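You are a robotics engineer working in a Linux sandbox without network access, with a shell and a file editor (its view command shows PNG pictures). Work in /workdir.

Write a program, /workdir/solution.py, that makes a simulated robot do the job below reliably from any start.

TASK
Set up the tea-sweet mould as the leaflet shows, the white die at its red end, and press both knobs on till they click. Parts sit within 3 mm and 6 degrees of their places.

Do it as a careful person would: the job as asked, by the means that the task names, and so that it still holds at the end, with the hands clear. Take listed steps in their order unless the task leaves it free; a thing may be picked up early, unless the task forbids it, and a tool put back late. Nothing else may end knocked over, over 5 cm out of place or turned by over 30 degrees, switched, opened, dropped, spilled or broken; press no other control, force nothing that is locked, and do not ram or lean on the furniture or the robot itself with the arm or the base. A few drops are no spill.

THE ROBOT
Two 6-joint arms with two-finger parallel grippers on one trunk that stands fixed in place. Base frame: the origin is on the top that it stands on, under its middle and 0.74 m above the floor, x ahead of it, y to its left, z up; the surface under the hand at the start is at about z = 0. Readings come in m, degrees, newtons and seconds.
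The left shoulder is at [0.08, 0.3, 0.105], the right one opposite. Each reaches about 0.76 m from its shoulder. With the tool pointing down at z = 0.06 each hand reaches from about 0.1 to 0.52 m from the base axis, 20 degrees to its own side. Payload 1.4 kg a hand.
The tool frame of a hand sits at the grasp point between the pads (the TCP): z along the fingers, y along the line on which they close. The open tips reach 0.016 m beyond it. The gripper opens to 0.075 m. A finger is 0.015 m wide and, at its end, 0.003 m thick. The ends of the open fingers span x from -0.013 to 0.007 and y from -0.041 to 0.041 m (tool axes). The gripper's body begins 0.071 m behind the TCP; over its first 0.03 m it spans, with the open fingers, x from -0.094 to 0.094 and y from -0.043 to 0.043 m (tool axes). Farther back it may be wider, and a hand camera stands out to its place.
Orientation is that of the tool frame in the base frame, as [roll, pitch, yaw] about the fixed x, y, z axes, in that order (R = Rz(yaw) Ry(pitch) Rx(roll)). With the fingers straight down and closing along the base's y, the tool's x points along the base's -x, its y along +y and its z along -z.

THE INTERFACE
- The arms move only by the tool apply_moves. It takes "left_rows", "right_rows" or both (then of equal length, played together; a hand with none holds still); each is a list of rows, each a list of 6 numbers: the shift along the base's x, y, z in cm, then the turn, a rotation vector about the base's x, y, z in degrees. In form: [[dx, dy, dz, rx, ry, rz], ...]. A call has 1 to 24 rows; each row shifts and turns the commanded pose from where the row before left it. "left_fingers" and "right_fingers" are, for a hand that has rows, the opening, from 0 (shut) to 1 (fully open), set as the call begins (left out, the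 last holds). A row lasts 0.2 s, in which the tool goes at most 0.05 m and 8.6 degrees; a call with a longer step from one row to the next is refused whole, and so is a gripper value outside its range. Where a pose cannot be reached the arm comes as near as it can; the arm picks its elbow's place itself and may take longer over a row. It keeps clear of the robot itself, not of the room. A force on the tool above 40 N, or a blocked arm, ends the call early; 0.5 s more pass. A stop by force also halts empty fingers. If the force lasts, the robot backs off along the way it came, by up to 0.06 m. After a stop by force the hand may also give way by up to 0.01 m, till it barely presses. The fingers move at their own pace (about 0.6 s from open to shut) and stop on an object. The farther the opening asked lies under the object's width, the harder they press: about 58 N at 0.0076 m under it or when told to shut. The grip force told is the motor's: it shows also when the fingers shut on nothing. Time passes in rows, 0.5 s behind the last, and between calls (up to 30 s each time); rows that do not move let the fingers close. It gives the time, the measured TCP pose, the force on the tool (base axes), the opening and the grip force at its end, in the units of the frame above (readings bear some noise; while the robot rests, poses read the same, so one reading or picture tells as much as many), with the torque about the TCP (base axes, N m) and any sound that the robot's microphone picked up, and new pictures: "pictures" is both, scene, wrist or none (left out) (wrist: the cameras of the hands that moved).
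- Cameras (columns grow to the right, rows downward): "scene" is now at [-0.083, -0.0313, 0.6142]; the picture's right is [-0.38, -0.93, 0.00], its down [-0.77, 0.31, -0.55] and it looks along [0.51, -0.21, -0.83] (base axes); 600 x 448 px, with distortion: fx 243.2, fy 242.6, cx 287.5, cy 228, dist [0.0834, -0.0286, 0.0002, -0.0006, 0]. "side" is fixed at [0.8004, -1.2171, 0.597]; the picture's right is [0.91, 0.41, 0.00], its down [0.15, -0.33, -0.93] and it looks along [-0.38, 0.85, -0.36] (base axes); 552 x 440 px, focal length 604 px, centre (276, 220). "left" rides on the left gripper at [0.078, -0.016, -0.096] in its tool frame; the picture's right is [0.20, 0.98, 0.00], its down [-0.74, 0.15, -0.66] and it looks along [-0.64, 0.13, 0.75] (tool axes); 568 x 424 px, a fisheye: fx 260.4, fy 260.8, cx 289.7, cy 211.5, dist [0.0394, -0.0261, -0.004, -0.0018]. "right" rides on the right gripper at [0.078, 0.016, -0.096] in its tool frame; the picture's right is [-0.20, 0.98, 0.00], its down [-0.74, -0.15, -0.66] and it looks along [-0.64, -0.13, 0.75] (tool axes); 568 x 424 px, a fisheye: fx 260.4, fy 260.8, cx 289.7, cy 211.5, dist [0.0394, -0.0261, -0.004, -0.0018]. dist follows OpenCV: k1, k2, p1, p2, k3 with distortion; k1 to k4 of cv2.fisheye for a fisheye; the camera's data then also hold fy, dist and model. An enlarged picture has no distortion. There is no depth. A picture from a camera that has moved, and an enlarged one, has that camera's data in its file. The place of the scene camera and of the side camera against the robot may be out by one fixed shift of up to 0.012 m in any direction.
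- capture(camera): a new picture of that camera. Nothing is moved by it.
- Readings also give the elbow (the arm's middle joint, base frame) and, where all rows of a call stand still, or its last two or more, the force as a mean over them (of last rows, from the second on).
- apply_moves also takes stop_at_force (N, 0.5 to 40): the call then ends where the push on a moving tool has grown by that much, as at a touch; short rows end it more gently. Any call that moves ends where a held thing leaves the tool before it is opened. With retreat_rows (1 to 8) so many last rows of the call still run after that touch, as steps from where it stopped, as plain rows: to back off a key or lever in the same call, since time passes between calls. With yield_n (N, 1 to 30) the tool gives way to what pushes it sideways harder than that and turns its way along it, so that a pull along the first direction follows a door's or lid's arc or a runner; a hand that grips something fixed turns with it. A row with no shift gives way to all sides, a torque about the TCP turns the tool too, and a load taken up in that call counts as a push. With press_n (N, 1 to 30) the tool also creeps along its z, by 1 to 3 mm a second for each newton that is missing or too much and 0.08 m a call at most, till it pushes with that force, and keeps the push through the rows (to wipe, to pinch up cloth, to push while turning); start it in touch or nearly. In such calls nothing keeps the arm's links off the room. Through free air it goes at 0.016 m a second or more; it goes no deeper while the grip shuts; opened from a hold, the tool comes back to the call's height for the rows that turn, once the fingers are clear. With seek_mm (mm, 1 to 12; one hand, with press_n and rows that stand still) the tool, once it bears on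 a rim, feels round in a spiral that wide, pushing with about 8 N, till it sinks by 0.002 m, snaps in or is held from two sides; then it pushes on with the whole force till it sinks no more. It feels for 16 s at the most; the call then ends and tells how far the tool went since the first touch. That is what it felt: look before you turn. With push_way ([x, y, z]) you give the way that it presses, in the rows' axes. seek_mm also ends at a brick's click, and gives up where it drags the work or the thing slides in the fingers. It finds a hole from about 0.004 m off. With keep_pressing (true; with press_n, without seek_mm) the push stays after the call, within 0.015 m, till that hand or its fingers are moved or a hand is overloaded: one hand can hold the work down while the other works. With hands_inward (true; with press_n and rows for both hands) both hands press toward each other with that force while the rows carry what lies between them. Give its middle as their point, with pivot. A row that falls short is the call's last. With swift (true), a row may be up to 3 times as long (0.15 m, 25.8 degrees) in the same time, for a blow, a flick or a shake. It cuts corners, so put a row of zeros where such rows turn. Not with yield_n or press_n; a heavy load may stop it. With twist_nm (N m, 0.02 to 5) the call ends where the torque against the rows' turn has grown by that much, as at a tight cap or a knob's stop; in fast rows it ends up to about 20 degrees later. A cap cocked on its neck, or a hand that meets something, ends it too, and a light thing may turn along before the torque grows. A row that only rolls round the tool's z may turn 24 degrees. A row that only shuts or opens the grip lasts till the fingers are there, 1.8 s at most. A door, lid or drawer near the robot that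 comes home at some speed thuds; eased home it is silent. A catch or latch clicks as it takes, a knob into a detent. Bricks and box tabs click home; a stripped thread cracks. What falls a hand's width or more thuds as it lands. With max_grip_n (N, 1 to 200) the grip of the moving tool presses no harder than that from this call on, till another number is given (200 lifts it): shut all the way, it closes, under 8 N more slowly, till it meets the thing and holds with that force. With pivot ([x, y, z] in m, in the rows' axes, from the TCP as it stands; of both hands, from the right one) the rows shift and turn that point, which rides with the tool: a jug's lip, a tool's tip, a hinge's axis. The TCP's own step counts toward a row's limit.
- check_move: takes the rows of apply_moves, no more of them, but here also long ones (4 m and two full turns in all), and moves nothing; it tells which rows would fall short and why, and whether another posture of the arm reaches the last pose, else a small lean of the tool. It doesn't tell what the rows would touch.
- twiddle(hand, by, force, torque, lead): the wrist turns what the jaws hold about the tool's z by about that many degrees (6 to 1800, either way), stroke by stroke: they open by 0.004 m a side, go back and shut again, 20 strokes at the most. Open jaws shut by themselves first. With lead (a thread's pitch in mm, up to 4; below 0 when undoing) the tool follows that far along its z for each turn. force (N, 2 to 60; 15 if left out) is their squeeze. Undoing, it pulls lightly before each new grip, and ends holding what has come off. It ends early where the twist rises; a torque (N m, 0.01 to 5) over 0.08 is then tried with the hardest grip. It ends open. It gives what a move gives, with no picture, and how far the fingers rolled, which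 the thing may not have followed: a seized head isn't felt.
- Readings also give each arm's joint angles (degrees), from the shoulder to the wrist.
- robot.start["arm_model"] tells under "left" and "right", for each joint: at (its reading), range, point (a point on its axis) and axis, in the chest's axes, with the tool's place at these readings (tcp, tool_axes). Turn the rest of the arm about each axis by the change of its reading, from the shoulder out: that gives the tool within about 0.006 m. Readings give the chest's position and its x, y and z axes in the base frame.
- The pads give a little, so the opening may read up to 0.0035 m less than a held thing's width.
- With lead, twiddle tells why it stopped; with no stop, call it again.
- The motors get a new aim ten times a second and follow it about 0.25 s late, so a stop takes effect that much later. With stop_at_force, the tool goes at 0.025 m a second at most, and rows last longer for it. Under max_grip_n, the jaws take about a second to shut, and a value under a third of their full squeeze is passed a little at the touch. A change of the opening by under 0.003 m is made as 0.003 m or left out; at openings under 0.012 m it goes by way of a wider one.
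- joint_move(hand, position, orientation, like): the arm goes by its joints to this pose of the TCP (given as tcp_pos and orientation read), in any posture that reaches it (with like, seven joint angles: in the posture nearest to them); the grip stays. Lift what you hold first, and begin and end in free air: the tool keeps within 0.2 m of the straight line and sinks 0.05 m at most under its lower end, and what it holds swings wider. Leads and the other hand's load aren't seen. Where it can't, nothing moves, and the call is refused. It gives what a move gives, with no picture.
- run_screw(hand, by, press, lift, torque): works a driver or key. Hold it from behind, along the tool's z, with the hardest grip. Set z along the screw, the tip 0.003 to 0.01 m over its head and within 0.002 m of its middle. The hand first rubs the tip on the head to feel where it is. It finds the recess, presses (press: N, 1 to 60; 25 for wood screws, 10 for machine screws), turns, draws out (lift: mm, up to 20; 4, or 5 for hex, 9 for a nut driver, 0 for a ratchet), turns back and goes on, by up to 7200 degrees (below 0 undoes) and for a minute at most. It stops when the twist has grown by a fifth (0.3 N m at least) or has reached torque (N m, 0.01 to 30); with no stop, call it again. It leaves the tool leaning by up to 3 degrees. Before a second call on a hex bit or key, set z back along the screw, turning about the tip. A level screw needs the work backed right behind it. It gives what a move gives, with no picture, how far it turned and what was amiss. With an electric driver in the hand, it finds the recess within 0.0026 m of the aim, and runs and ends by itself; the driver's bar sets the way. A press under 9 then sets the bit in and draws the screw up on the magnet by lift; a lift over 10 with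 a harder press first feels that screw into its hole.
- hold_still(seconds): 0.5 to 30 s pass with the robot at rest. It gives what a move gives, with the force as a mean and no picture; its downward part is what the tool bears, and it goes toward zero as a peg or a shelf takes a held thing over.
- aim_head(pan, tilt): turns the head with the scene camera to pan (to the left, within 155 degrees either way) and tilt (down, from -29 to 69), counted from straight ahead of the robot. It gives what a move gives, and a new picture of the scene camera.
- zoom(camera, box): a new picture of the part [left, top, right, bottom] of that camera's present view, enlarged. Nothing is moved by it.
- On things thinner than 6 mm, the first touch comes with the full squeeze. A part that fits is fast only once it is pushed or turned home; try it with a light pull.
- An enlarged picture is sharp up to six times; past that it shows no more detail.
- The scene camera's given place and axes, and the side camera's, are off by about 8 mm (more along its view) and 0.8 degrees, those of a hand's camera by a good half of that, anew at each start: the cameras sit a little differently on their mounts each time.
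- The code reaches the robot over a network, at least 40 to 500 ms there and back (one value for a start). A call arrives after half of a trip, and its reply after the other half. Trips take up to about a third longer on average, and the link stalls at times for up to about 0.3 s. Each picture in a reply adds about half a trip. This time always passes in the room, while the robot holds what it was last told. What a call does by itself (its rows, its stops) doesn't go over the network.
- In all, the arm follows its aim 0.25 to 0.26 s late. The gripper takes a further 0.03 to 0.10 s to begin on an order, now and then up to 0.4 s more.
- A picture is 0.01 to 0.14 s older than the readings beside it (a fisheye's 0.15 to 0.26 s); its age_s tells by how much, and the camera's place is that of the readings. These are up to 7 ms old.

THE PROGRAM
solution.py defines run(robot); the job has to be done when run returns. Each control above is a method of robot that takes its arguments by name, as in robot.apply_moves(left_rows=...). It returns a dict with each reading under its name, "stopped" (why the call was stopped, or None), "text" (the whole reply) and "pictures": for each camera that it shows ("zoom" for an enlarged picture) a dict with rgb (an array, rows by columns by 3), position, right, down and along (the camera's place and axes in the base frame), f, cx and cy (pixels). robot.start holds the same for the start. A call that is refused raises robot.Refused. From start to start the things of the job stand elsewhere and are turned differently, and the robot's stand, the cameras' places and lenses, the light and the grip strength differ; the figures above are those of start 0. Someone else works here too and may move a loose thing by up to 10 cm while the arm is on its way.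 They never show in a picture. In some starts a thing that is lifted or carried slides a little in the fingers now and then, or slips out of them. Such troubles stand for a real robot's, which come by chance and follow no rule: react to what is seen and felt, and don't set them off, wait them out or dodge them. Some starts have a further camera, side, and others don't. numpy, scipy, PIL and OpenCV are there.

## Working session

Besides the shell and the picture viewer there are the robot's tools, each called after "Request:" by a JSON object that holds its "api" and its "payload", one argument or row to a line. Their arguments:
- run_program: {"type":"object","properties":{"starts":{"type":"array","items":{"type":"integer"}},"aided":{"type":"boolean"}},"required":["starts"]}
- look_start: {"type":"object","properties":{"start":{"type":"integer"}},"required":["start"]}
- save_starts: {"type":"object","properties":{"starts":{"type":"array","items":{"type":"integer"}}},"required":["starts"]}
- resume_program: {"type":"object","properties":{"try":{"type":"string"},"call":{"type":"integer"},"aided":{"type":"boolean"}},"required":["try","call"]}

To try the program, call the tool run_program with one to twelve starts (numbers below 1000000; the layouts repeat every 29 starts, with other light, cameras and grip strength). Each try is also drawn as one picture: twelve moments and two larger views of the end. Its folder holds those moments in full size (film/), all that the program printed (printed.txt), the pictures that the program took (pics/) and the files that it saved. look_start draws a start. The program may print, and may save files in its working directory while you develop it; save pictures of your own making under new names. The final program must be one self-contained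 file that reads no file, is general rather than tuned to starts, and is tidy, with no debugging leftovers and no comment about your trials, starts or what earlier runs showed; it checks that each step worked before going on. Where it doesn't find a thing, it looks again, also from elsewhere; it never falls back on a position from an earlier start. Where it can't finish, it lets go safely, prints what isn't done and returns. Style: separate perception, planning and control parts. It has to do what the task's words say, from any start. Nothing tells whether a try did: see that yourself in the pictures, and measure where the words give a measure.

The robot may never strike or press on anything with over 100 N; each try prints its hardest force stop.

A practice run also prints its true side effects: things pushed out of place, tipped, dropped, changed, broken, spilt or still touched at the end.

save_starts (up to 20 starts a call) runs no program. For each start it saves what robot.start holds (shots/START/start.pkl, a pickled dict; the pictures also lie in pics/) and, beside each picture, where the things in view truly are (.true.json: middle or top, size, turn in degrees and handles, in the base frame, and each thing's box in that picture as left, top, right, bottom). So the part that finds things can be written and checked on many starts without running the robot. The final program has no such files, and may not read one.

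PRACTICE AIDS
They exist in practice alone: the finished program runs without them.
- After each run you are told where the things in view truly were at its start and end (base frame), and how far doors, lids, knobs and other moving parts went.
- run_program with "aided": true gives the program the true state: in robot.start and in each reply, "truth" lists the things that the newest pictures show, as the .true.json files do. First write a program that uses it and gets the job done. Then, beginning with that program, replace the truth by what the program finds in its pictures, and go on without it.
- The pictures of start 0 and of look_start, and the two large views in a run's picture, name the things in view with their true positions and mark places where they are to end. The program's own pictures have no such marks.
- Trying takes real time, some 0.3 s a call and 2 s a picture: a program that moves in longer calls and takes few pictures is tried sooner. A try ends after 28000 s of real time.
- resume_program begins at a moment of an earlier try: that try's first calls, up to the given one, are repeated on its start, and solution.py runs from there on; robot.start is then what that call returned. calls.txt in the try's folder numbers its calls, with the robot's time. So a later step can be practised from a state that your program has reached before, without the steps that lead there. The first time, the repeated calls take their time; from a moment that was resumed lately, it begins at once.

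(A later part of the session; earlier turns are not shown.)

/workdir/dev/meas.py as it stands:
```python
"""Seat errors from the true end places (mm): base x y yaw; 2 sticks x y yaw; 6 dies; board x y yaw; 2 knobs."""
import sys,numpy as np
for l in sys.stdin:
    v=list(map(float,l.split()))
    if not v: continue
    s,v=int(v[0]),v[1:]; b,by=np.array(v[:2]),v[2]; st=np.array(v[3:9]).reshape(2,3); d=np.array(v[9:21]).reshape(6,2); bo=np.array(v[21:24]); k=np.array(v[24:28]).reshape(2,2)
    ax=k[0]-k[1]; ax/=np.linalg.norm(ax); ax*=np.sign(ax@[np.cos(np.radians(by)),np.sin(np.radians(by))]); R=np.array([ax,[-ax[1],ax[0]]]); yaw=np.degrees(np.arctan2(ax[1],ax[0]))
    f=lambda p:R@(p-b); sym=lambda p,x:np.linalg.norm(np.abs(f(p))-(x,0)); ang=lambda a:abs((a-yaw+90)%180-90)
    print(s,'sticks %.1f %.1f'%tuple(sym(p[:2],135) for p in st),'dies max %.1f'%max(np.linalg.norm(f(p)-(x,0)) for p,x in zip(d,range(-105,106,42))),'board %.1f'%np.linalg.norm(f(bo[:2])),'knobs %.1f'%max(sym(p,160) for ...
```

Request:
{"api": "run_program", "payload": {
  "starts": [390,400,401,402,404,405,406,407,408,411,412,427]
}}

```text
start 390: the program ran to its end; ended at 1122 s after 442 calls; force stops 0; side effects: none; picture: runs/056_start390/film.png
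truly, at the start (base frame, m): sweet mould base middle [0.286, -0.14, 0.038], turned -91.0 degrees; rest stick middle [0.405, -0.44, 0.018], turned 0.0 degrees; rest stick middle [0.35, -0.44, 0.018], turned 0.0 degrees; white flower die middle [0.333, 0.129, 0.027], turned -102.0 degrees; yellow flower die middle [0.286, 0.204, 0.027], turned -102.0 degrees; green flower die middle [0.458, 0.091, 0.02], turned -175.0 degrees; pink flower die middle [0.273, 0.142, 0.027], turned -102.0 degrees; blue flower die middle [0.512, 0.245, 0.02], turned -13.0 degrees; black flower die middle [0.347, 0.191, 0.027], turned -102.0 degrees; six-hole board middle [0.398, -0.143, 0.01], turned -96.0 degrees; wooden knob middle [0.304, -0.378, 0.02], turned 78.0 degrees; wooden knob middle [0.285, -0.472, 0.02], turned -90.0 degrees; die tray middle [0.34, 0.16, 0.006], turned -102.0 degrees; fittings tray middle [0.34, -0.44, 0.006], turned -90.0 degrees; tea-sweet mould leaflet middle [0.606, -0.137, 0.133], turned -91.0 degrees; short end board middle [0.305, -0.275, -0.318], turned -90.0 degrees
truly, at the end (base frame, m): sweet mould base middle [0.286, -0.14, 0.038], turned -91.0 degrees; rest stick middle [0.285, -0.276, 0.033], turned 89.0 degrees; rest stick middle [0.288, -0.005, 0.033], turned 89.0 degrees; white flower die middle [0.287, -0.035, 0.036], turned -126.0 degrees; yellow flower die middle [0.287, -0.077, 0.036], turned -103.0 degrees; green flower die middle [0.287, -0.12, 0.036], turned 139.0 degrees; pink flower die middle [0.286, -0.162, 0.036], turned -103.0 degrees; blue flower die middle [0.286, -0.203, 0.036], turned -59.0 degrees; black flower die middle [0.285, -0.246, 0.036], turned -163.0 degrees; six-hole board middle [0.286, -0.141, 0.054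], turned -91.0 degrees; wooden knob middle [0.288, 0.02, 0.078], turned 178.0 degrees; wooden knob middle [0.284, -0.3, 0.078], turned -62.0 degrees; fittings tray middle [0.336, -0.445, 0.006], turned -89.0 degrees
truly, parts that move: brown mailer right inner wall turns from 90 (shut) to 0 (open) degrees: 0 at the start, 0 to 0 on the way, 0 at the end; brown mailer right outer wall turns from 90 (shut) to 0 (open) degrees: -0 at the start, -0 to -0 on the way, -0 at the end; brown mailer front wall turns from 90 (shut) to 0 (open) degrees: 0 at the start, 0 to 0 on the way, 0 at the end; brown mailer right front ear turns from 90 (shut) to 0 (open) degrees: -0 at the start, -0 to -0 on the way, -0 at the end
The mould is set up.

start 400: the program ran to its end; ended at 868 s after 352 calls; force stops 0; side effects: none; picture: runs/056_start400/film.png
truly, at the start (base frame, m): sweet mould base middle [0.284, -0.191, 0.038], turned -91.0 degrees; rest stick middle [0.395, -0.498, 0.018], turned -2.0 degrees; rest stick middle [0.34, -0.496, 0.018], turned -2.0 degrees; white flower die middle [0.312, 0.073, 0.027], turned -93.0 degrees; yellow flower die middle [0.253, 0.14, 0.027], turned -93.0 degrees; green flower die middle [0.456, -0.056, 0.02], turned -93.0 degrees; pink flower die middle [0.25, 0.076, 0.027], turned -93.0 degrees; blue flower die middle [0.536, 0.104, 0.02], turned -167.0 degrees; black flower die middle [0.315, 0.137, 0.027], turned -93.0 degrees; six-hole board middle [0.389, -0.216, 0.01], turned -90.0 degrees; wooden knob middle [0.276, -0.462, 0.02], turned -92.0 degrees; wooden knob middle [0.574, -0.484, 0.013], turned 57.0 degrees; fittings tray middle [0.33, -0.496, 0.006], turned -92.0 degrees; die tray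 middle [0.314, 0.105, 0.006], turned -93.0 degrees
truly, at the end (base frame, m): sweet mould base middle [0.284, -0.191, 0.038], turned -91.0 degrees; rest stick middle [0.281, -0.326, 0.033], turned 89.0 degrees; rest stick middle [0.287, -0.056, 0.033], turned 88.0 degrees; white flower die middle [0.286, -0.086, 0.036], turned -64.0 degrees; yellow flower die middle [0.285, -0.128, 0.036], turned -109.0 degrees; green flower die middle [0.285, -0.169, 0.036], turned -50.0 degrees; pink flower die middle [0.283, -0.212, 0.036], turned -79.0 degrees; blue flower die middle [0.282, -0.254, 0.036], turned 161.0 degrees; black flower die middle [0.281, -0.296, 0.036], turned -79.0 degrees; six-hole board middle [0.283, -0.191, 0.054], turned -91.0 degrees; wooden knob middle [0.287, -0.031, 0.078], turned -3.0 degrees; wooden knob middle [0.28, -0.351, 0.078], turned 42.0 degrees; fittings tray middle [0.33, -0.496, 0.006], turned -92.0 degrees
The mould is set up.

start 401: the program ran to its end; ended at 795 s after 363 calls; force stops 0; side effects: none; picture: runs/056_start401/film.png
truly, at the start (base frame, m): sweet mould base middle [0.285, -0.152, 0.038], turned -89.0 degrees; rest stick middle [0.405, -0.44, 0.018], turned 0.0 degrees; rest stick middle [0.35, -0.44, 0.018], turned 0.0 degrees; white flower die middle [0.33, 0.13, 0.027], turned -93.0 degrees; yellow flower die middle [0.272, 0.198, 0.027], turned -93.0 degrees; green flower die middle [0.527, 0.183, 0.02], turned -43.0 degrees; pink flower die middle [0.268, 0.134, 0.027], turned -93.0 degrees; blue flower die middle [0.484, 0.264, 0.02], turned 18.0 degrees; black flower die middle [0.334, 0.194, 0.027], turned -93.0 degrees; six-hole board middle [0.406, -0.131,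 0.01], turned -81.0 degrees; wooden knob middle [0.257, -0.387, 0.02], turned 158.0 degrees; wooden knob middle [0.285, -0.472, 0.02], turned -90.0 degrees; fittings tray middle [0.34, -0.44, 0.006], turned -90.0 degrees; die tray middle [0.332, 0.162, 0.006], turned -93.0 degrees
truly, at the end (base frame, m): sweet mould base middle [0.285, -0.152, 0.038], turned -89.0 degrees; rest stick middle [0.287, -0.287, 0.033], turned 91.0 degrees; rest stick middle [0.284, -0.017, 0.033], turned 91.0 degrees; white flower die middle [0.285, -0.047, 0.036], turned -123.0 degrees; yellow flower die middle [0.285, -0.089, 0.036], turned -138.0 degrees; green flower die middle [0.285, -0.131, 0.036], turned -88.0 degrees; pink flower die middle [0.286, -0.173, 0.036], turned -93.0 degrees; blue flower die middle [0.285, -0.215, 0.036], turned -57.0 degrees; black flower die middle [0.287, -0.257, 0.036], turned -78.0 degrees; six-hole board middle [0.285, -0.152, 0.054], turned -89.0 degrees; wooden knob middle [0.283, 0.008, 0.078], turned -84.0 degrees; wooden knob middle [0.287, -0.312, 0.078], turned -42.0 degrees; fittings tray middle [0.342, -0.438, 0.006], turned -88.0 degrees; die tray middle [0.332, 0.162, 0.006], turned -93.0 degrees
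truly, parts that move: brown mailer front wall turns from 90 (shut) to 0 (open) degrees: 0 at the start, 0 to 0 on the way, 0 at the end
The mould is set up.

start 402: the program ran to its end; ended at 1261 s after 492 calls; force stops 0; side effects: none; picture: runs/056_start402/film.png
truly, at the start (base frame, m): sweet mould base middle [0.281, -0.144, 0.038], turned -94.0 degrees; rest stick middle [0.405, -0.44, 0.018], turned 0.0 degrees; rest stick middle [0.35, -0.44, 0.018], turned 0.0 degrees; white flower die middle [0.34, 0.128, 0.027], turned -90.0 degrees; yellow flower die middle [0.278, 0.192, 0.027], turned -90.0 degrees; green flower die middle [0.531, 0.139, 0.02], turned 149.0 degrees; pink flower die middle [0.278, 0.128, 0.027], turned -90.0 degrees; blue flower die middle [0.479, 0.193, 0.02], turned -26.0 degrees; black flower die middle [0.34, 0.192, 0.027], turned -90.0 degrees; six-hole board middle [0.393, -0.157, 0.01], turned -85.0 degrees; wooden knob middle [0.178, -0.31, 0.013], turned 130.0 degrees; wooden knob middle [0.285, -0.472, 0.02], turned -90.0 degrees; die tray middle [0.34, 0.16, 0.006], turned -90.0 degrees; fittings tray middle [0.34, -0.44, 0.006], turned -90.0 degrees; tea-sweet mould leaflet middle [0.582, -0.156, 0.133], turned -83.0 degrees
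truly, at the end (base frame, m): sweet mould base middle [0.281, -0.144, 0.038], turned -94.0 degrees; rest stick middle [0.274, -0.278, 0.033], turned 87.0 degrees; rest stick middle [0.29, -0.009, 0.033], turned 86.0 degrees; white flower die middle [0.288, -0.039, 0.036], turned -124.0 degrees; yellow flower die middle [0.285, -0.081, 0.036], turned -154.0 degrees; green flower die middle [0.283, -0.123, 0.036], turned 86.0 degrees; pink flower die middle [0.28, -0.165, 0.036], turned -109.0 degrees; blue flower die middle [0.278, -0.207, 0.036], turned -59.0 degrees; black flower die middle [0.275, -0.249, 0.036], turned -73.0 degrees; six-hole board middle [0.282, -0.144, 0.054], turned -93.0 degrees; wooden knob middle [0.292, 0.016, 0.078], turned -53.0 degrees; wooden knob middle [0.271, -0.304, 0.078], turned -48.0 degrees; fittings tray middle [0.34, -0.44, 0.006], turned -90.0 degrees
Trouble: the black die does not go into its place
Trouble: the knob does not stay put in the fingers
The mould is set up.

start 404: the program ran to its end; ended at 1046 s after 444 calls; force stops 0; side effects: none; picture: runs/056_start404/film.png
truly, at the start (base frame, m): sweet mould base middle [0.275, -0.144, 0.038], turned -89.0 degrees; rest stick middle [0.408, -0.446, 0.018], turned -4.0 degrees; rest stick middle [0.353, -0.443, 0.018], turned -4.0 degrees; white flower die middle [0.34, 0.128, 0.027], turned -90.0 degrees; yellow flower die middle [0.278, 0.192, 0.027], turned -90.0 degrees; green flower die middle [0.559, 0.081, 0.02], turned -53.0 degrees; pink flower die middle [0.278, 0.128, 0.027], turned -90.0 degrees; blue flower die middle [0.402, 0.192, 0.027], turned -90.0 degrees; black flower die middle [0.34, 0.192, 0.027], turned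 -90.0 degrees; six-hole board middle [0.39, -0.117, 0.01], turned -81.0 degrees; wooden knob middle [0.281, -0.385, 0.02], turned -68.0 degrees; wooden knob middle [0.286, -0.47, 0.02], turned -94.0 degrees; die tray middle [0.34, 0.16, 0.006], turned -90.0 degrees; fittings tray middle [0.343, -0.442, 0.006], turned -94.0 degrees; tea-sweet mould leaflet middle [0.578, -0.165, 0.133], turned -90.0 degrees
truly, at the end (base frame, m): sweet mould base middle [0.275, -0.144, 0.038], turned -89.0 degrees; rest stick middle [0.278, -0.279, 0.033], turned 91.0 degrees; rest stick middle [0.273, -0.009, 0.033], turned 91.0 degrees; white flower die middle [0.273, -0.038, 0.036], turned -119.0 degrees; yellow flower die middle [0.274, -0.081, 0.036], turned -119.0 degrees; green flower die middle [0.275, -0.123, 0.036], turned -53.0 degrees; pink flower die middle [0.275, -0.165, 0.036], turned -89.0 degrees; blue flower die middle [0.275, -0.207, 0.036], turned -135.0 degrees; black flower die middle [0.277, -0.248, 0.036], turned -34.0 degrees; six-hole board middle [0.275, -0.143, 0.054], turned -89.0 degrees; wooden knob middle [0.273, 0.016, 0.078], turned 36.0 degrees; wooden knob middle [0.277, -0.304, 0.078], turned -63.0 degrees; fittings tray middle [0.343, -0.442, 0.006], turned -94.0 degrees
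Trouble: the black die does not go into its place
The mould is set up.

start 405: the program ran to its end; ended at 813 s after 372 calls; force stops 0; side effects: none; picture: runs/056_start405/film.png
truly, at the start (base frame, m): sweet mould base middle [0.287, -0.147, 0.038], turned -90.0 degrees; rest stick middle [0.397, -0.439, 0.018], turned 5.0 degrees; rest stick middle [0.342, -0.444, 0.018], turned 5.0 degrees; white flower die middle [0.34, 0.128, 0.027], turned -90.0 degrees; yellow flower die middle [0.278, 0.192, 0.027], turned -90.0 degrees; green flower die middle [0.426, 0.065, 0.02], turned 168.0 degrees; pink flower die middle [0.278, 0.128, 0.027], turned -90.0 degrees; blue flower die middle [0.538, 0.113, 0.02], turned -153.0 degrees; black flower die middle [0.34, 0.192, 0.027], turned -90.0 degrees; six-hole board middle [0.399, -0.149, 0.01], turned -82.0 degrees; wooden knob middle [0.267, -0.392, 0.02], turned 101.0 degrees; wooden knob middle [0.28, -0.481, 0.02], turned -85.0 degrees; die tray middle [0.34, 0.16, 0.006], turned -90.0 degrees; fittings tray middle [0.332, -0.445, 0.006], turned -85.0 degrees; tea-sweet mould leaflet middle [0.591, -0.145, 0.133], turned -92.0 degrees
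truly, at the end (base frame, m): sweet mould base middle [0.287, -0.147, 0.038], turned -90.0 degrees; rest stick middle [0.288, -0.282, 0.033], turned 90.0 degrees; rest stick middle [0.287, -0.012, 0.033], turned 90.0 degrees; white flower die middle [0.287, -0.041, 0.036], turned -120.0 degrees; yellow flower die middle [0.288, -0.085, 0.036], turned -150.0 degrees; green flower die middle [0.288, -0.127, 0.036], turned 108.0 degrees; pink flower die middle [0.287, -0.168, 0.036], turned -90.0 degrees; blue flower die middle [0.288, -0.21, 0.036], turned -153.0 degrees; black flower die middle [0.288, -0.252, 0.036], turned -75.0 degrees; six-hole board middle [0.287, -0.148, 0.054], turned -90.0 degrees; wooden knob middle [0.287, 0.013, 0.078], turned -153.0 degrees; wooden knob middle [0.288, -0.307, 0.078], turned -40.0 degrees; fittings tray middle [0.332, -0.445, 0.006], turned -85.0 degrees; die tray middle [0.34, 0.16, 0.006], turned -90.0 degrees
The mould is set up.

start 406: the program ran to its end; ended at 883 s after 366 calls; force stops 0; side effects: none; picture: runs/056_start406/film.png
truly, at the start (base frame, m): sweet mould base middle [0.27, -0.15, 0.038], turned -94.0 degrees; rest stick middle [0.519, -0.445, 0.011], turned -50.0 degrees; rest stick middle [0.339, -0.449, 0.018], turned 2.0 degrees; white flower die middle [0.337, 0.134, 0.027], turned -91.0 degrees; yellow flower die middle [0.276, 0.199, 0.027], turned -91.0 degrees; green flower die middle [0.467, 0.05, 0.02], turned -44.0 degrees; pink flower die middle [0.275, 0.135, 0.027], turned -91.0 degrees; blue flower die middle [0.4, 0.197, 0.027], turned -91.0 degrees; black flower die middle [0.338, 0.198, 0.027], turned -91.0 degrees; six-hole board middle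 [0.37, -0.143, 0.01], turned -90.0 degrees; wooden knob middle [0.273, -0.42, 0.02], turned -88.0 degrees; wooden knob middle [0.275, -0.484, 0.02], turned -88.0 degrees; fittings tray middle [0.329, -0.449, 0.006], turned -88.0 degrees; die tray middle [0.337, 0.166, 0.006], turned -91.0 degrees; platter lid middle [0.59, -0.43, -0.15], turned -90.0 degrees
truly, at the end (base frame, m): sweet mould base middle [0.27, -0.15, 0.038], turned -94.0 degrees; rest stick middle [0.261, -0.285, 0.033], turned 86.0 degrees; rest stick middle [0.279, -0.015, 0.033], turned 86.0 degrees; white flower die middle [0.277, -0.045, 0.036], turned -125.0 degrees; yellow flower die middle [0.275, -0.086, 0.036], turned -124.0 degrees; green flower die middle [0.272, -0.129, 0.036], turned -78.0 degrees; pink flower die middle [0.27, -0.17, 0.036], turned -107.0 degrees; blue flower die middle [0.267, -0.213, 0.036], turned -140.0 degrees; black flower die middle [0.264, -0.255, 0.036], turned -79.0 degrees; six-hole board middle [0.271, -0.15, 0.054], turned -94.0 degrees; wooden knob middle [0.281, 0.01, 0.078], turned 29.0 degrees; wooden knob middle [0.26, -0.309, 0.078], turned -47.0 degrees; fittings tray middle [0.329, -0.449, 0.006], turned -88.0 degrees
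The mould is set up.

start 407: the program ran to its end; ended at 861 s after 371 calls; force stops 0; side effects: none; picture: runs/056_start407/film.png
truly, at the start (base frame, m): sweet mould base middle [0.293, -0.14, 0.038], turned -89.0 degrees; rest stick middle [0.452, -0.306, 0.011], turned 180.0 degrees; rest stick middle [0.318, -0.448, 0.018], turned 11.0 degrees; white flower die middle [0.334, 0.135, 0.027], turned -96.0 degrees; yellow flower die middle [0.279, 0.205, 0.027], turned -96.0 degrees; green flower die middle [0.486, 0.104, 0.02], turned -49.0 degrees; pink flower die middle [0.272, 0.142, 0.027], turned -96.0 degrees; blue flower die middle [0.589, 0.141, 0.02], turned 63.0 degrees; black flower die middle [0.341, 0.199, 0.027], turned -96.0 degrees; six-hole board middle [0.39, -0.14, 0.01], turned -90.0 degrees; wooden knob middle [0.248, -0.429, 0.02], turned -79.0 degrees; wooden knob middle [0.261, -0.492, 0.02], turned -79.0 degrees; die tray middle [0.337, 0.167, 0.006], turned -96.0 degrees; fittings tray middle [0.308, -0.45, 0.006], turned -79.0 degrees; tea-sweet mould leaflet middle [0.6, -0.175, 0.133], turned -97.0 degrees
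truly, at the end (base frame, m): sweet mould base middle [0.293, -0.14, 0.038], turned -89.0 degrees; rest stick middle [0.291, -0.005, 0.033], turned 91.0 degrees; rest stick middle [0.295, -0.275, 0.033], turned 91.0 degrees; white flower die middle [0.293, -0.036, 0.036], turned -126.0 degrees; yellow flower die middle [0.293, -0.077, 0.036], turned -140.0 degrees; green flower die middle [0.293, -0.119, 0.036], turned -78.0 degrees; pink flower die middle [0.293, -0.161, 0.036], turned -96.0 degrees; blue flower die middle [0.294, -0.203, 0.036], turned 19.0 degrees; black flower die middle [0.294, -0.245, 0.036], turned -141.0 degrees; six-hole board middle [0.293, -0.141, 0.054], turned -89.0 degrees; wooden knob middle [0.291, 0.02, 0.078], turned 28.0 degrees; wooden knob middle [0.295, -0.3, 0.078], turned -32.0 degrees; fittings tray middle [0.308, -0.45, 0.006], turned -79.0 degrees; die tray middle [0.337, 0.167, 0.006], turned -96.0 degrees
The mould is set up.

start 408: the program ran to its end; ended at 813 s after 373 calls; force stops 0; side effects: none; picture: runs/056_start408/film.png
truly, at the start (base frame, m): sweet mould base middle [0.271, -0.15, 0.038], turned -94.0 degrees; rest stick middle [0.502, -0.469, 0.011], turned 136.0 degrees; rest stick middle [0.314, -0.449, 0.018], turned 4.0 degrees; white flower die middle [0.329, 0.136, 0.027], turned -86.0 degrees; yellow flower die middle [0.263, 0.195, 0.027], turned -86.0 degrees; green flower die middle [0.445, 0.07, 0.02], turned -103.0 degrees; pink flower die middle [0.267, 0.131, 0.027], turned -86.0 degrees; blue flower die middle [0.481, 0.151, 0.02], turned 172.0 degrees; black flower die middle [0.324, 0.2, 0.027], turned -86.0 degrees; six-hole board middle [0.406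, -0.147, 0.01], turned -90.0 degrees; wooden knob middle [0.248, -0.421, 0.02], turned -86.0 degrees; wooden knob middle [0.252, -0.485, 0.02], turned -86.0 degrees; fittings tray middle [0.304, -0.45, 0.006], turned -86.0 degrees; die tray middle [0.327, 0.168, 0.006], turned -86.0 degrees; wooden press screw middle [0.228, -0.405, -0.316], turned 0.0 degrees
truly, at the end (base frame, m): sweet mould base middle [0.271, -0.15, 0.038], turned -94.0 degrees; rest stick middle [0.261, -0.285, 0.033], turned -94.0 degrees; rest stick middle [0.281, -0.016, 0.033], turned 85.0 degrees; white flower die middle [0.278, -0.046, 0.036], turned -120.0 degrees; yellow flower die middle [0.275, -0.087, 0.036], turned -136.0 degrees; green flower die middle [0.272, -0.13, 0.036], turned -93.0 degrees; pink flower die middle [0.269, -0.171, 0.036], turned -90.0 degrees; blue flower die middle [0.266, -0.213, 0.036], turned 151.0 degrees; black flower die middle [0.263, -0.255, 0.036], turned -76.0 degrees; six-hole board middle [0.27, -0.151, 0.054], turned -94.0 degrees; wooden knob middle [0.283, 0.009, 0.078], turned 29.0 degrees; wooden knob middle [0.258, -0.31, 0.078], turned -46.0 degrees; fittings tray middle [0.304, -0.45, 0.006], turned -86.0 degrees; die tray middle [0.327, 0.168, 0.006], turned -86.0 degrees
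truly, parts that move: brown mailer right inner wall turns from 90 (shut) to 0 (open) degrees: 0 at the start, 0 to 0 on the way, 0 at the end; brown mailer right outer wall turns from 90 (shut) to 0 (open) degrees: -0 at the start, -0 to -0 on the way, -0 at the end; brown mailer front wall turns from 90 (shut) to 0 (open) degrees: 0 at the start, 0 to 0 on the way, 0 at the end; brown mailer right front ear turns from 90 (shut) to 0 (open) degrees: -0 at the start, -0 to -0 on the way, -0 at the end
The mould is set up.

start 411: the program ran to its end; ended at 872 s after 381 calls; force stops 0; side effects: none; picture: runs/056_start411/film.png
truly, at the start (base frame, m): sweet mould base middle [0.277, -0.092, 0.038], turned -90.0 degrees; rest stick middle [0.486, -0.339, 0.011], turned 87.0 degrees; rest stick middle [0.313, -0.379, 0.018], turned 0.0 degrees; white flower die middle [0.359, 0.178, 0.027], turned -87.0 degrees; yellow flower die middle [0.294, 0.239, 0.027], turned -87.0 degrees; green flower die middle [0.421, 0.181, 0.027], turned -87.0 degrees; pink flower die middle [0.163, 0.092, 0.02], turned 110.0 degrees; blue flower die middle [0.418, 0.245, 0.027], turned -87.0 degrees; black flower die middle [0.356, 0.242, 0.027], turned -87.0 degrees; six-hole board middle [0.387, -0.07, 0.01], turned -87.0 degrees; wooden knob middle [0.234, -0.318, 0.02], turned 37.0 degrees; wooden knob middle [0.249, -0.411, 0.02], turned -90.0 degrees; die tray middle [0.358, 0.21, 0.006], turned -87.0 degrees; fittings tray middle [0.303, -0.379, 0.006], turned -90.0 degrees; tea-sweet mould leaflet middle [0.592, -0.08, 0.133], turned -86.0 degrees
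truly, at the end (base frame, m): sweet mould base middle [0.277, -0.092, 0.038], turned -90.0 degrees; rest stick middle [0.276, -0.228, 0.033], turned 90.0 degrees; rest stick middle [0.276, 0.043, 0.033], turned 90.0 degrees; white flower die middle [0.276, 0.013, 0.036], turned -132.0 degrees; yellow flower die middle [0.277, -0.03, 0.036], turned -144.0 degrees; green flower die middle [0.276, -0.071, 0.036], turned -117.0 degrees; pink flower die middle [0.277, -0.114, 0.036], turned 111.0 degrees; blue flower die middle [0.276, -0.156, 0.036], turned -146.0 degrees; black flower die middle [0.277, -0.197, 0.036], turned -153.0 degrees; six-hole board middle [0.276, -0.093, 0.054], turned -90.0 degrees; wooden knob middle [0.276, 0.068, 0.078], turned 174.0 degrees; wooden knob middle [0.277, -0.252, 0.078], turned -44.0 degrees; fittings tray middle [0.304, -0.379, 0.006], turned -90.0 degrees; die tray middle [0.358, 0.21, 0.006], turned -87.0 degrees
The mould is set up.

start 412: the program ran to its end; ended at 734 s after 351 calls; force stops 0; side effects: none; picture: runs/056_start412/film.png
truly, at the start (base frame, m): sweet mould base middle [0.279, -0.143, 0.038], turned -90.0 degrees; rest stick middle [0.41, -0.444, 0.018], turned -2.0 degrees; rest stick middle [0.355, -0.443, 0.018], turned -2.0 degrees; white flower die middle [0.33, 0.13, 0.027], turned -91.0 degrees; yellow flower die middle [0.268, 0.195, 0.027], turned -91.0 degrees; green flower die middle [0.392, 0.13, 0.027], turned -91.0 degrees; pink flower die middle [0.18, 0.049, 0.02], turned 10.0 degrees; blue flower die middle [0.392, 0.194, 0.027], turned -91.0 degrees; black flower die middle [0.33, 0.194, 0.027], turned -91.0 degrees; six-hole board middle [0.412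, -0.137, 0.01], turned -83.0 degrees; wooden knob middle [0.278, -0.381, 0.02], turned -26.0 degrees; wooden knob middle [0.289, -0.473, 0.02], turned -92.0 degrees; die tray middle [0.33, 0.162, 0.006], turned -91.0 degrees; fittings tray middle [0.345, -0.442, 0.006], turned -92.0 degrees; tea-sweet mould leaflet middle [0.582, -0.134, 0.133], turned -89.0 degrees
truly, at the end (base frame, m): sweet mould base middle [0.279, -0.143, 0.038], turned -90.0 degrees; rest stick middle [0.28, -0.277, 0.033], turned 90.0 degrees; rest stick middle [0.279, -0.008, 0.033], turned 90.0 degrees; white flower die middle [0.28, -0.038, 0.036], turned -135.0 degrees; yellow flower die middle [0.28, -0.08, 0.036], turned -135.0 degrees; green flower die middle [0.28, -0.121, 0.036], turned -105.0 degrees; pink flower die middle [0.279, -0.164, 0.036], turned 11.0 degrees; blue flower die middle [0.28, -0.206, 0.036], turned -136.0 degrees; black flower die middle [0.28, -0.248, 0.036], turned -75.0 degrees; six-hole board middle [0.279, -0.142, 0.054], turned -90.0 degrees; wooden knob middle [0.279, 0.017, 0.078], turned 34.0 degrees; wooden knob middle [0.279, -0.303, 0.078], turned -61.0 degrees; fittings tray middle [0.345, -0.442, 0.006], turned -92.0 degrees; die tray middle [0.33, 0.162, 0.006], turned -91.0 degrees
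The mould is set up.

start 427: the program ran to its end; ended at 1010 s after 400 calls; force stops 0; side effects: none; picture: runs/056_start427/film.png
truly, at the start (base frame, m): sweet mould base middle [0.387, -0.165, 0.038], turned -45.0 degrees; rest stick middle [0.668, -0.308, 0.018], turned 45.0 degrees; rest stick middle [0.629, -0.346, 0.018], turned 45.0 degrees; white flower die middle [0.208, 0.037, 0.027], turned -37.0 degrees; yellow flower die middle [0.119, 0.026, 0.027], turned -37.0 degrees; green flower die middle [0.344, 0.209, 0.02], turned 139.0 degrees; pink flower die middle [0.171, -0.012, 0.027], turned -37.0 degrees; blue flower die middle [0.221, 0.21, 0.02], turned -159.0 degrees; black flower die middle [0.157, 0.076, 0.027], turned -37.0 degrees; six-hole board middle [0.465, -0.1, 0.01], turned -48.0 degrees; wooden knob middle [0.367, -0.403, 0.013], turned -23.0 degrees; wooden knob middle [0.606, -0.415, 0.02], turned -45.0 degrees; fittings tray middle [0.622, -0.354, 0.006], turned -45.0 degrees; tea-sweet mould leaflet middle [0.593, 0.051, 0.133], turned -46.0 degrees; die tray middle [0.182, 0.057, 0.006], turned -37.0 degrees
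truly, at the end (base frame, m): sweet mould base middle [0.387, -0.165, 0.038], turned -45.0 degrees; rest stick middle [0.485, -0.259, 0.033], turned 135.0 degrees; rest stick middle [0.291, -0.07, 0.033], turned 136.0 degrees; white flower die middle [0.313, -0.092, 0.036], turned -127.0 degrees; yellow flower die middle [0.342, -0.121, 0.036], turned -111.0 degrees; green flower die middle [0.373, -0.15, 0.036], turned 109.0 degrees; pink flower die middle [0.402, -0.181, 0.036], turned -99.0 degrees; blue flower die middle [0.433, -0.21, 0.036], turned 95.0 degrees; black flower die middle [0.463, -0.239, 0.036], turned -142.0 degrees; six-hole board middle [0.388, -0.166, 0.054], turned -45.0 degrees; wooden knob middle [0.274, -0.053, 0.078], turned 36.0 degrees; wooden knob middle [0.501, -0.278, 0.078], turned -29.0 degrees
The mould is set up.
```

```bash
cd /workdir; python dev/meas.py <<'E'
390 286 -140 -91 285 -276 89 288 -5 89 287 -35 287 -77 287 -120 286 -162 286 -203 285 -246 286 -141 -91 288 20 284 -300
400 284 -191 -91 281 -326 89 287 -56 88 286 -86 285 -128 285 -169 283 -212 282 -254 281 -296 283 -191 -91 287 -31 280 -351
401 285 -152 -89 287 -287 91 284 -17 91 285 -47 285 -89 285 -131 286 -173 285 -215 287 -257 285 -152 -89 283 8 287 -312
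402 281 -144 -94 274 -278 87 290 -9 86 288 -39 285 -81 283 -123 280 -165 278 -207 275 -249 282 -144 -93 292 16 271 -304
404 275 -144 -89 278 -279 91 273 -9 91 273 -38 274 -81 275 -123 275 -165 275 -207 277 -248 275 -143 -89 273 16 277 -304
405 287 -147 -90 288 -282 90 287 -12 90 287 -41 288 -85 288 -127 287 -168 288 -210 288 -252 287 -148 -90 287 13 288 -307
406 270 -150 -94 261 -285 86 279 -15 86 277 -45 275 -86 272 -129 270 -170 267 -213 264 -255 271 -150 -94 281 10 260 -309
407 293 -140 -89 291 -5 91 295 -275 91 293 -36 293 -77 293 -119 293 -161 294 -203 294 -245 293 -141 -89 291 20 295 -300
408 271 -150 -94 261 -285 -94 281 -16 85 278 -46 275 -87 272 -130 269 -171 266 -213 263 -255 270 -151 -94 283 9 258 -310
411 277 -92 -90 276 -228 90 276 43 90 276 13 277 -30 276 -71 277 -114 276 -156 277 -197 276 -93 -90 276 68 277 -252
412 279 -143 -90 280 -277 90 279 -8 90 280 -38 280 -80 280 -121 279 -164 280 -206 280 -248 279 -142 -90 279 17 279 -303
427 387 -165 -45 485 -259 135 291 -70 136 313 -92 342 -121 373 -150 402 -181 433 -210 463 -239 388 -166 -45 274 -53 501 -278
E
[ -d runs/056_start390 ] && mv runs/056_start390 runs/x56_start390; python dev/leaf.py 056; mv runs/x56_start390 runs/056_start390; cmp solution.py solution_final_055.py && cmp solution.py runs/056_start427/solution.py && echo same
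```

```text
390 sticks 1.2 0.3 dies max 1.2 board 1.0 knobs 0.0 turn max 0.3 axis vs base 0.3
400 sticks 0.1 0.1 dies max 1.1 board 1.0 knobs 0.5 turn max 0.7 axis vs base 0.3
401 sticks 0.3 0.7 dies max 1.3 board 0.0 knobs 0.0 turn max 0.3 axis vs base 0.3
402 sticks 2.0 0.3 dies max 1.1 board 1.0 knobs 0.6 turn max 0.8 axis vs base 0.2
404 sticks 1.3 0.3 dies max 1.2 board 1.0 knobs 0.0 turn max 0.3 axis vs base 0.3
405 sticks 0.6 0.4 dies max 1.6 board 1.0 knobs 0.5 turn max 0.2 axis vs base 0.2
406 sticks 0.3 0.3 dies max 1.7 board 1.0 knobs 0.8 turn max 0.2 axis vs base 0.2
407 sticks 0.3 0.3 dies max 1.6 board 1.0 knobs 0.0 turn max 0.3 axis vs base 0.3
408 sticks 0.7 0.8 dies max 1.4 board 1.4 knobs 0.7 turn max 0.5 axis vs base 0.5
411 sticks 1.7 0.6 dies max 1.6 board 1.4 knobs 0.5 turn max 0.2 axis vs base 0.2
412 sticks 1.4 0.0 dies max 1.4 board 1.0 knobs 0.0 turn max 0.0 axis vs base 0.0
427 sticks 2.4 0.1 dies max 1.4 board 1.4 knobs 0.9 turn max 0.7 axis vs base 0.3
056 11 tries; moved: 
same
```

View /workdir/runs/056_start402/film.png

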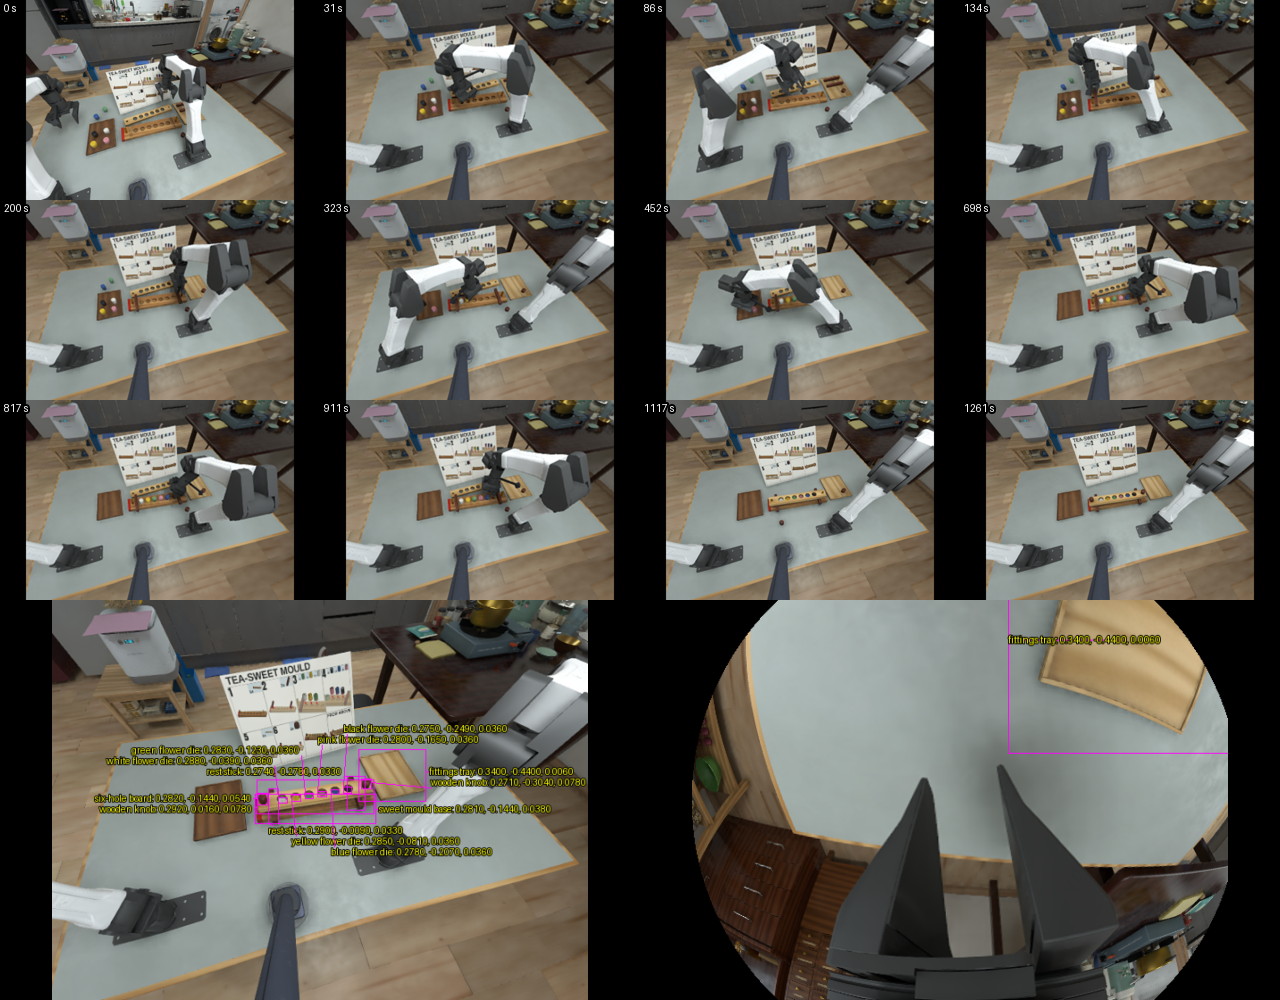

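```bash
cd /workdir && cmp solution.py solution_final_055.py && echo identical && python3 -c "import ast;ast.parse(open('solution.py').read());print('parses')" && wc -l solution.py && (grep -nE "truth|open\(|imwrite|pickle|\.save\(" solution.py || echo "no truth or file access")
```

```text
identical
parses
2556 solution.py
no truth or file access
```

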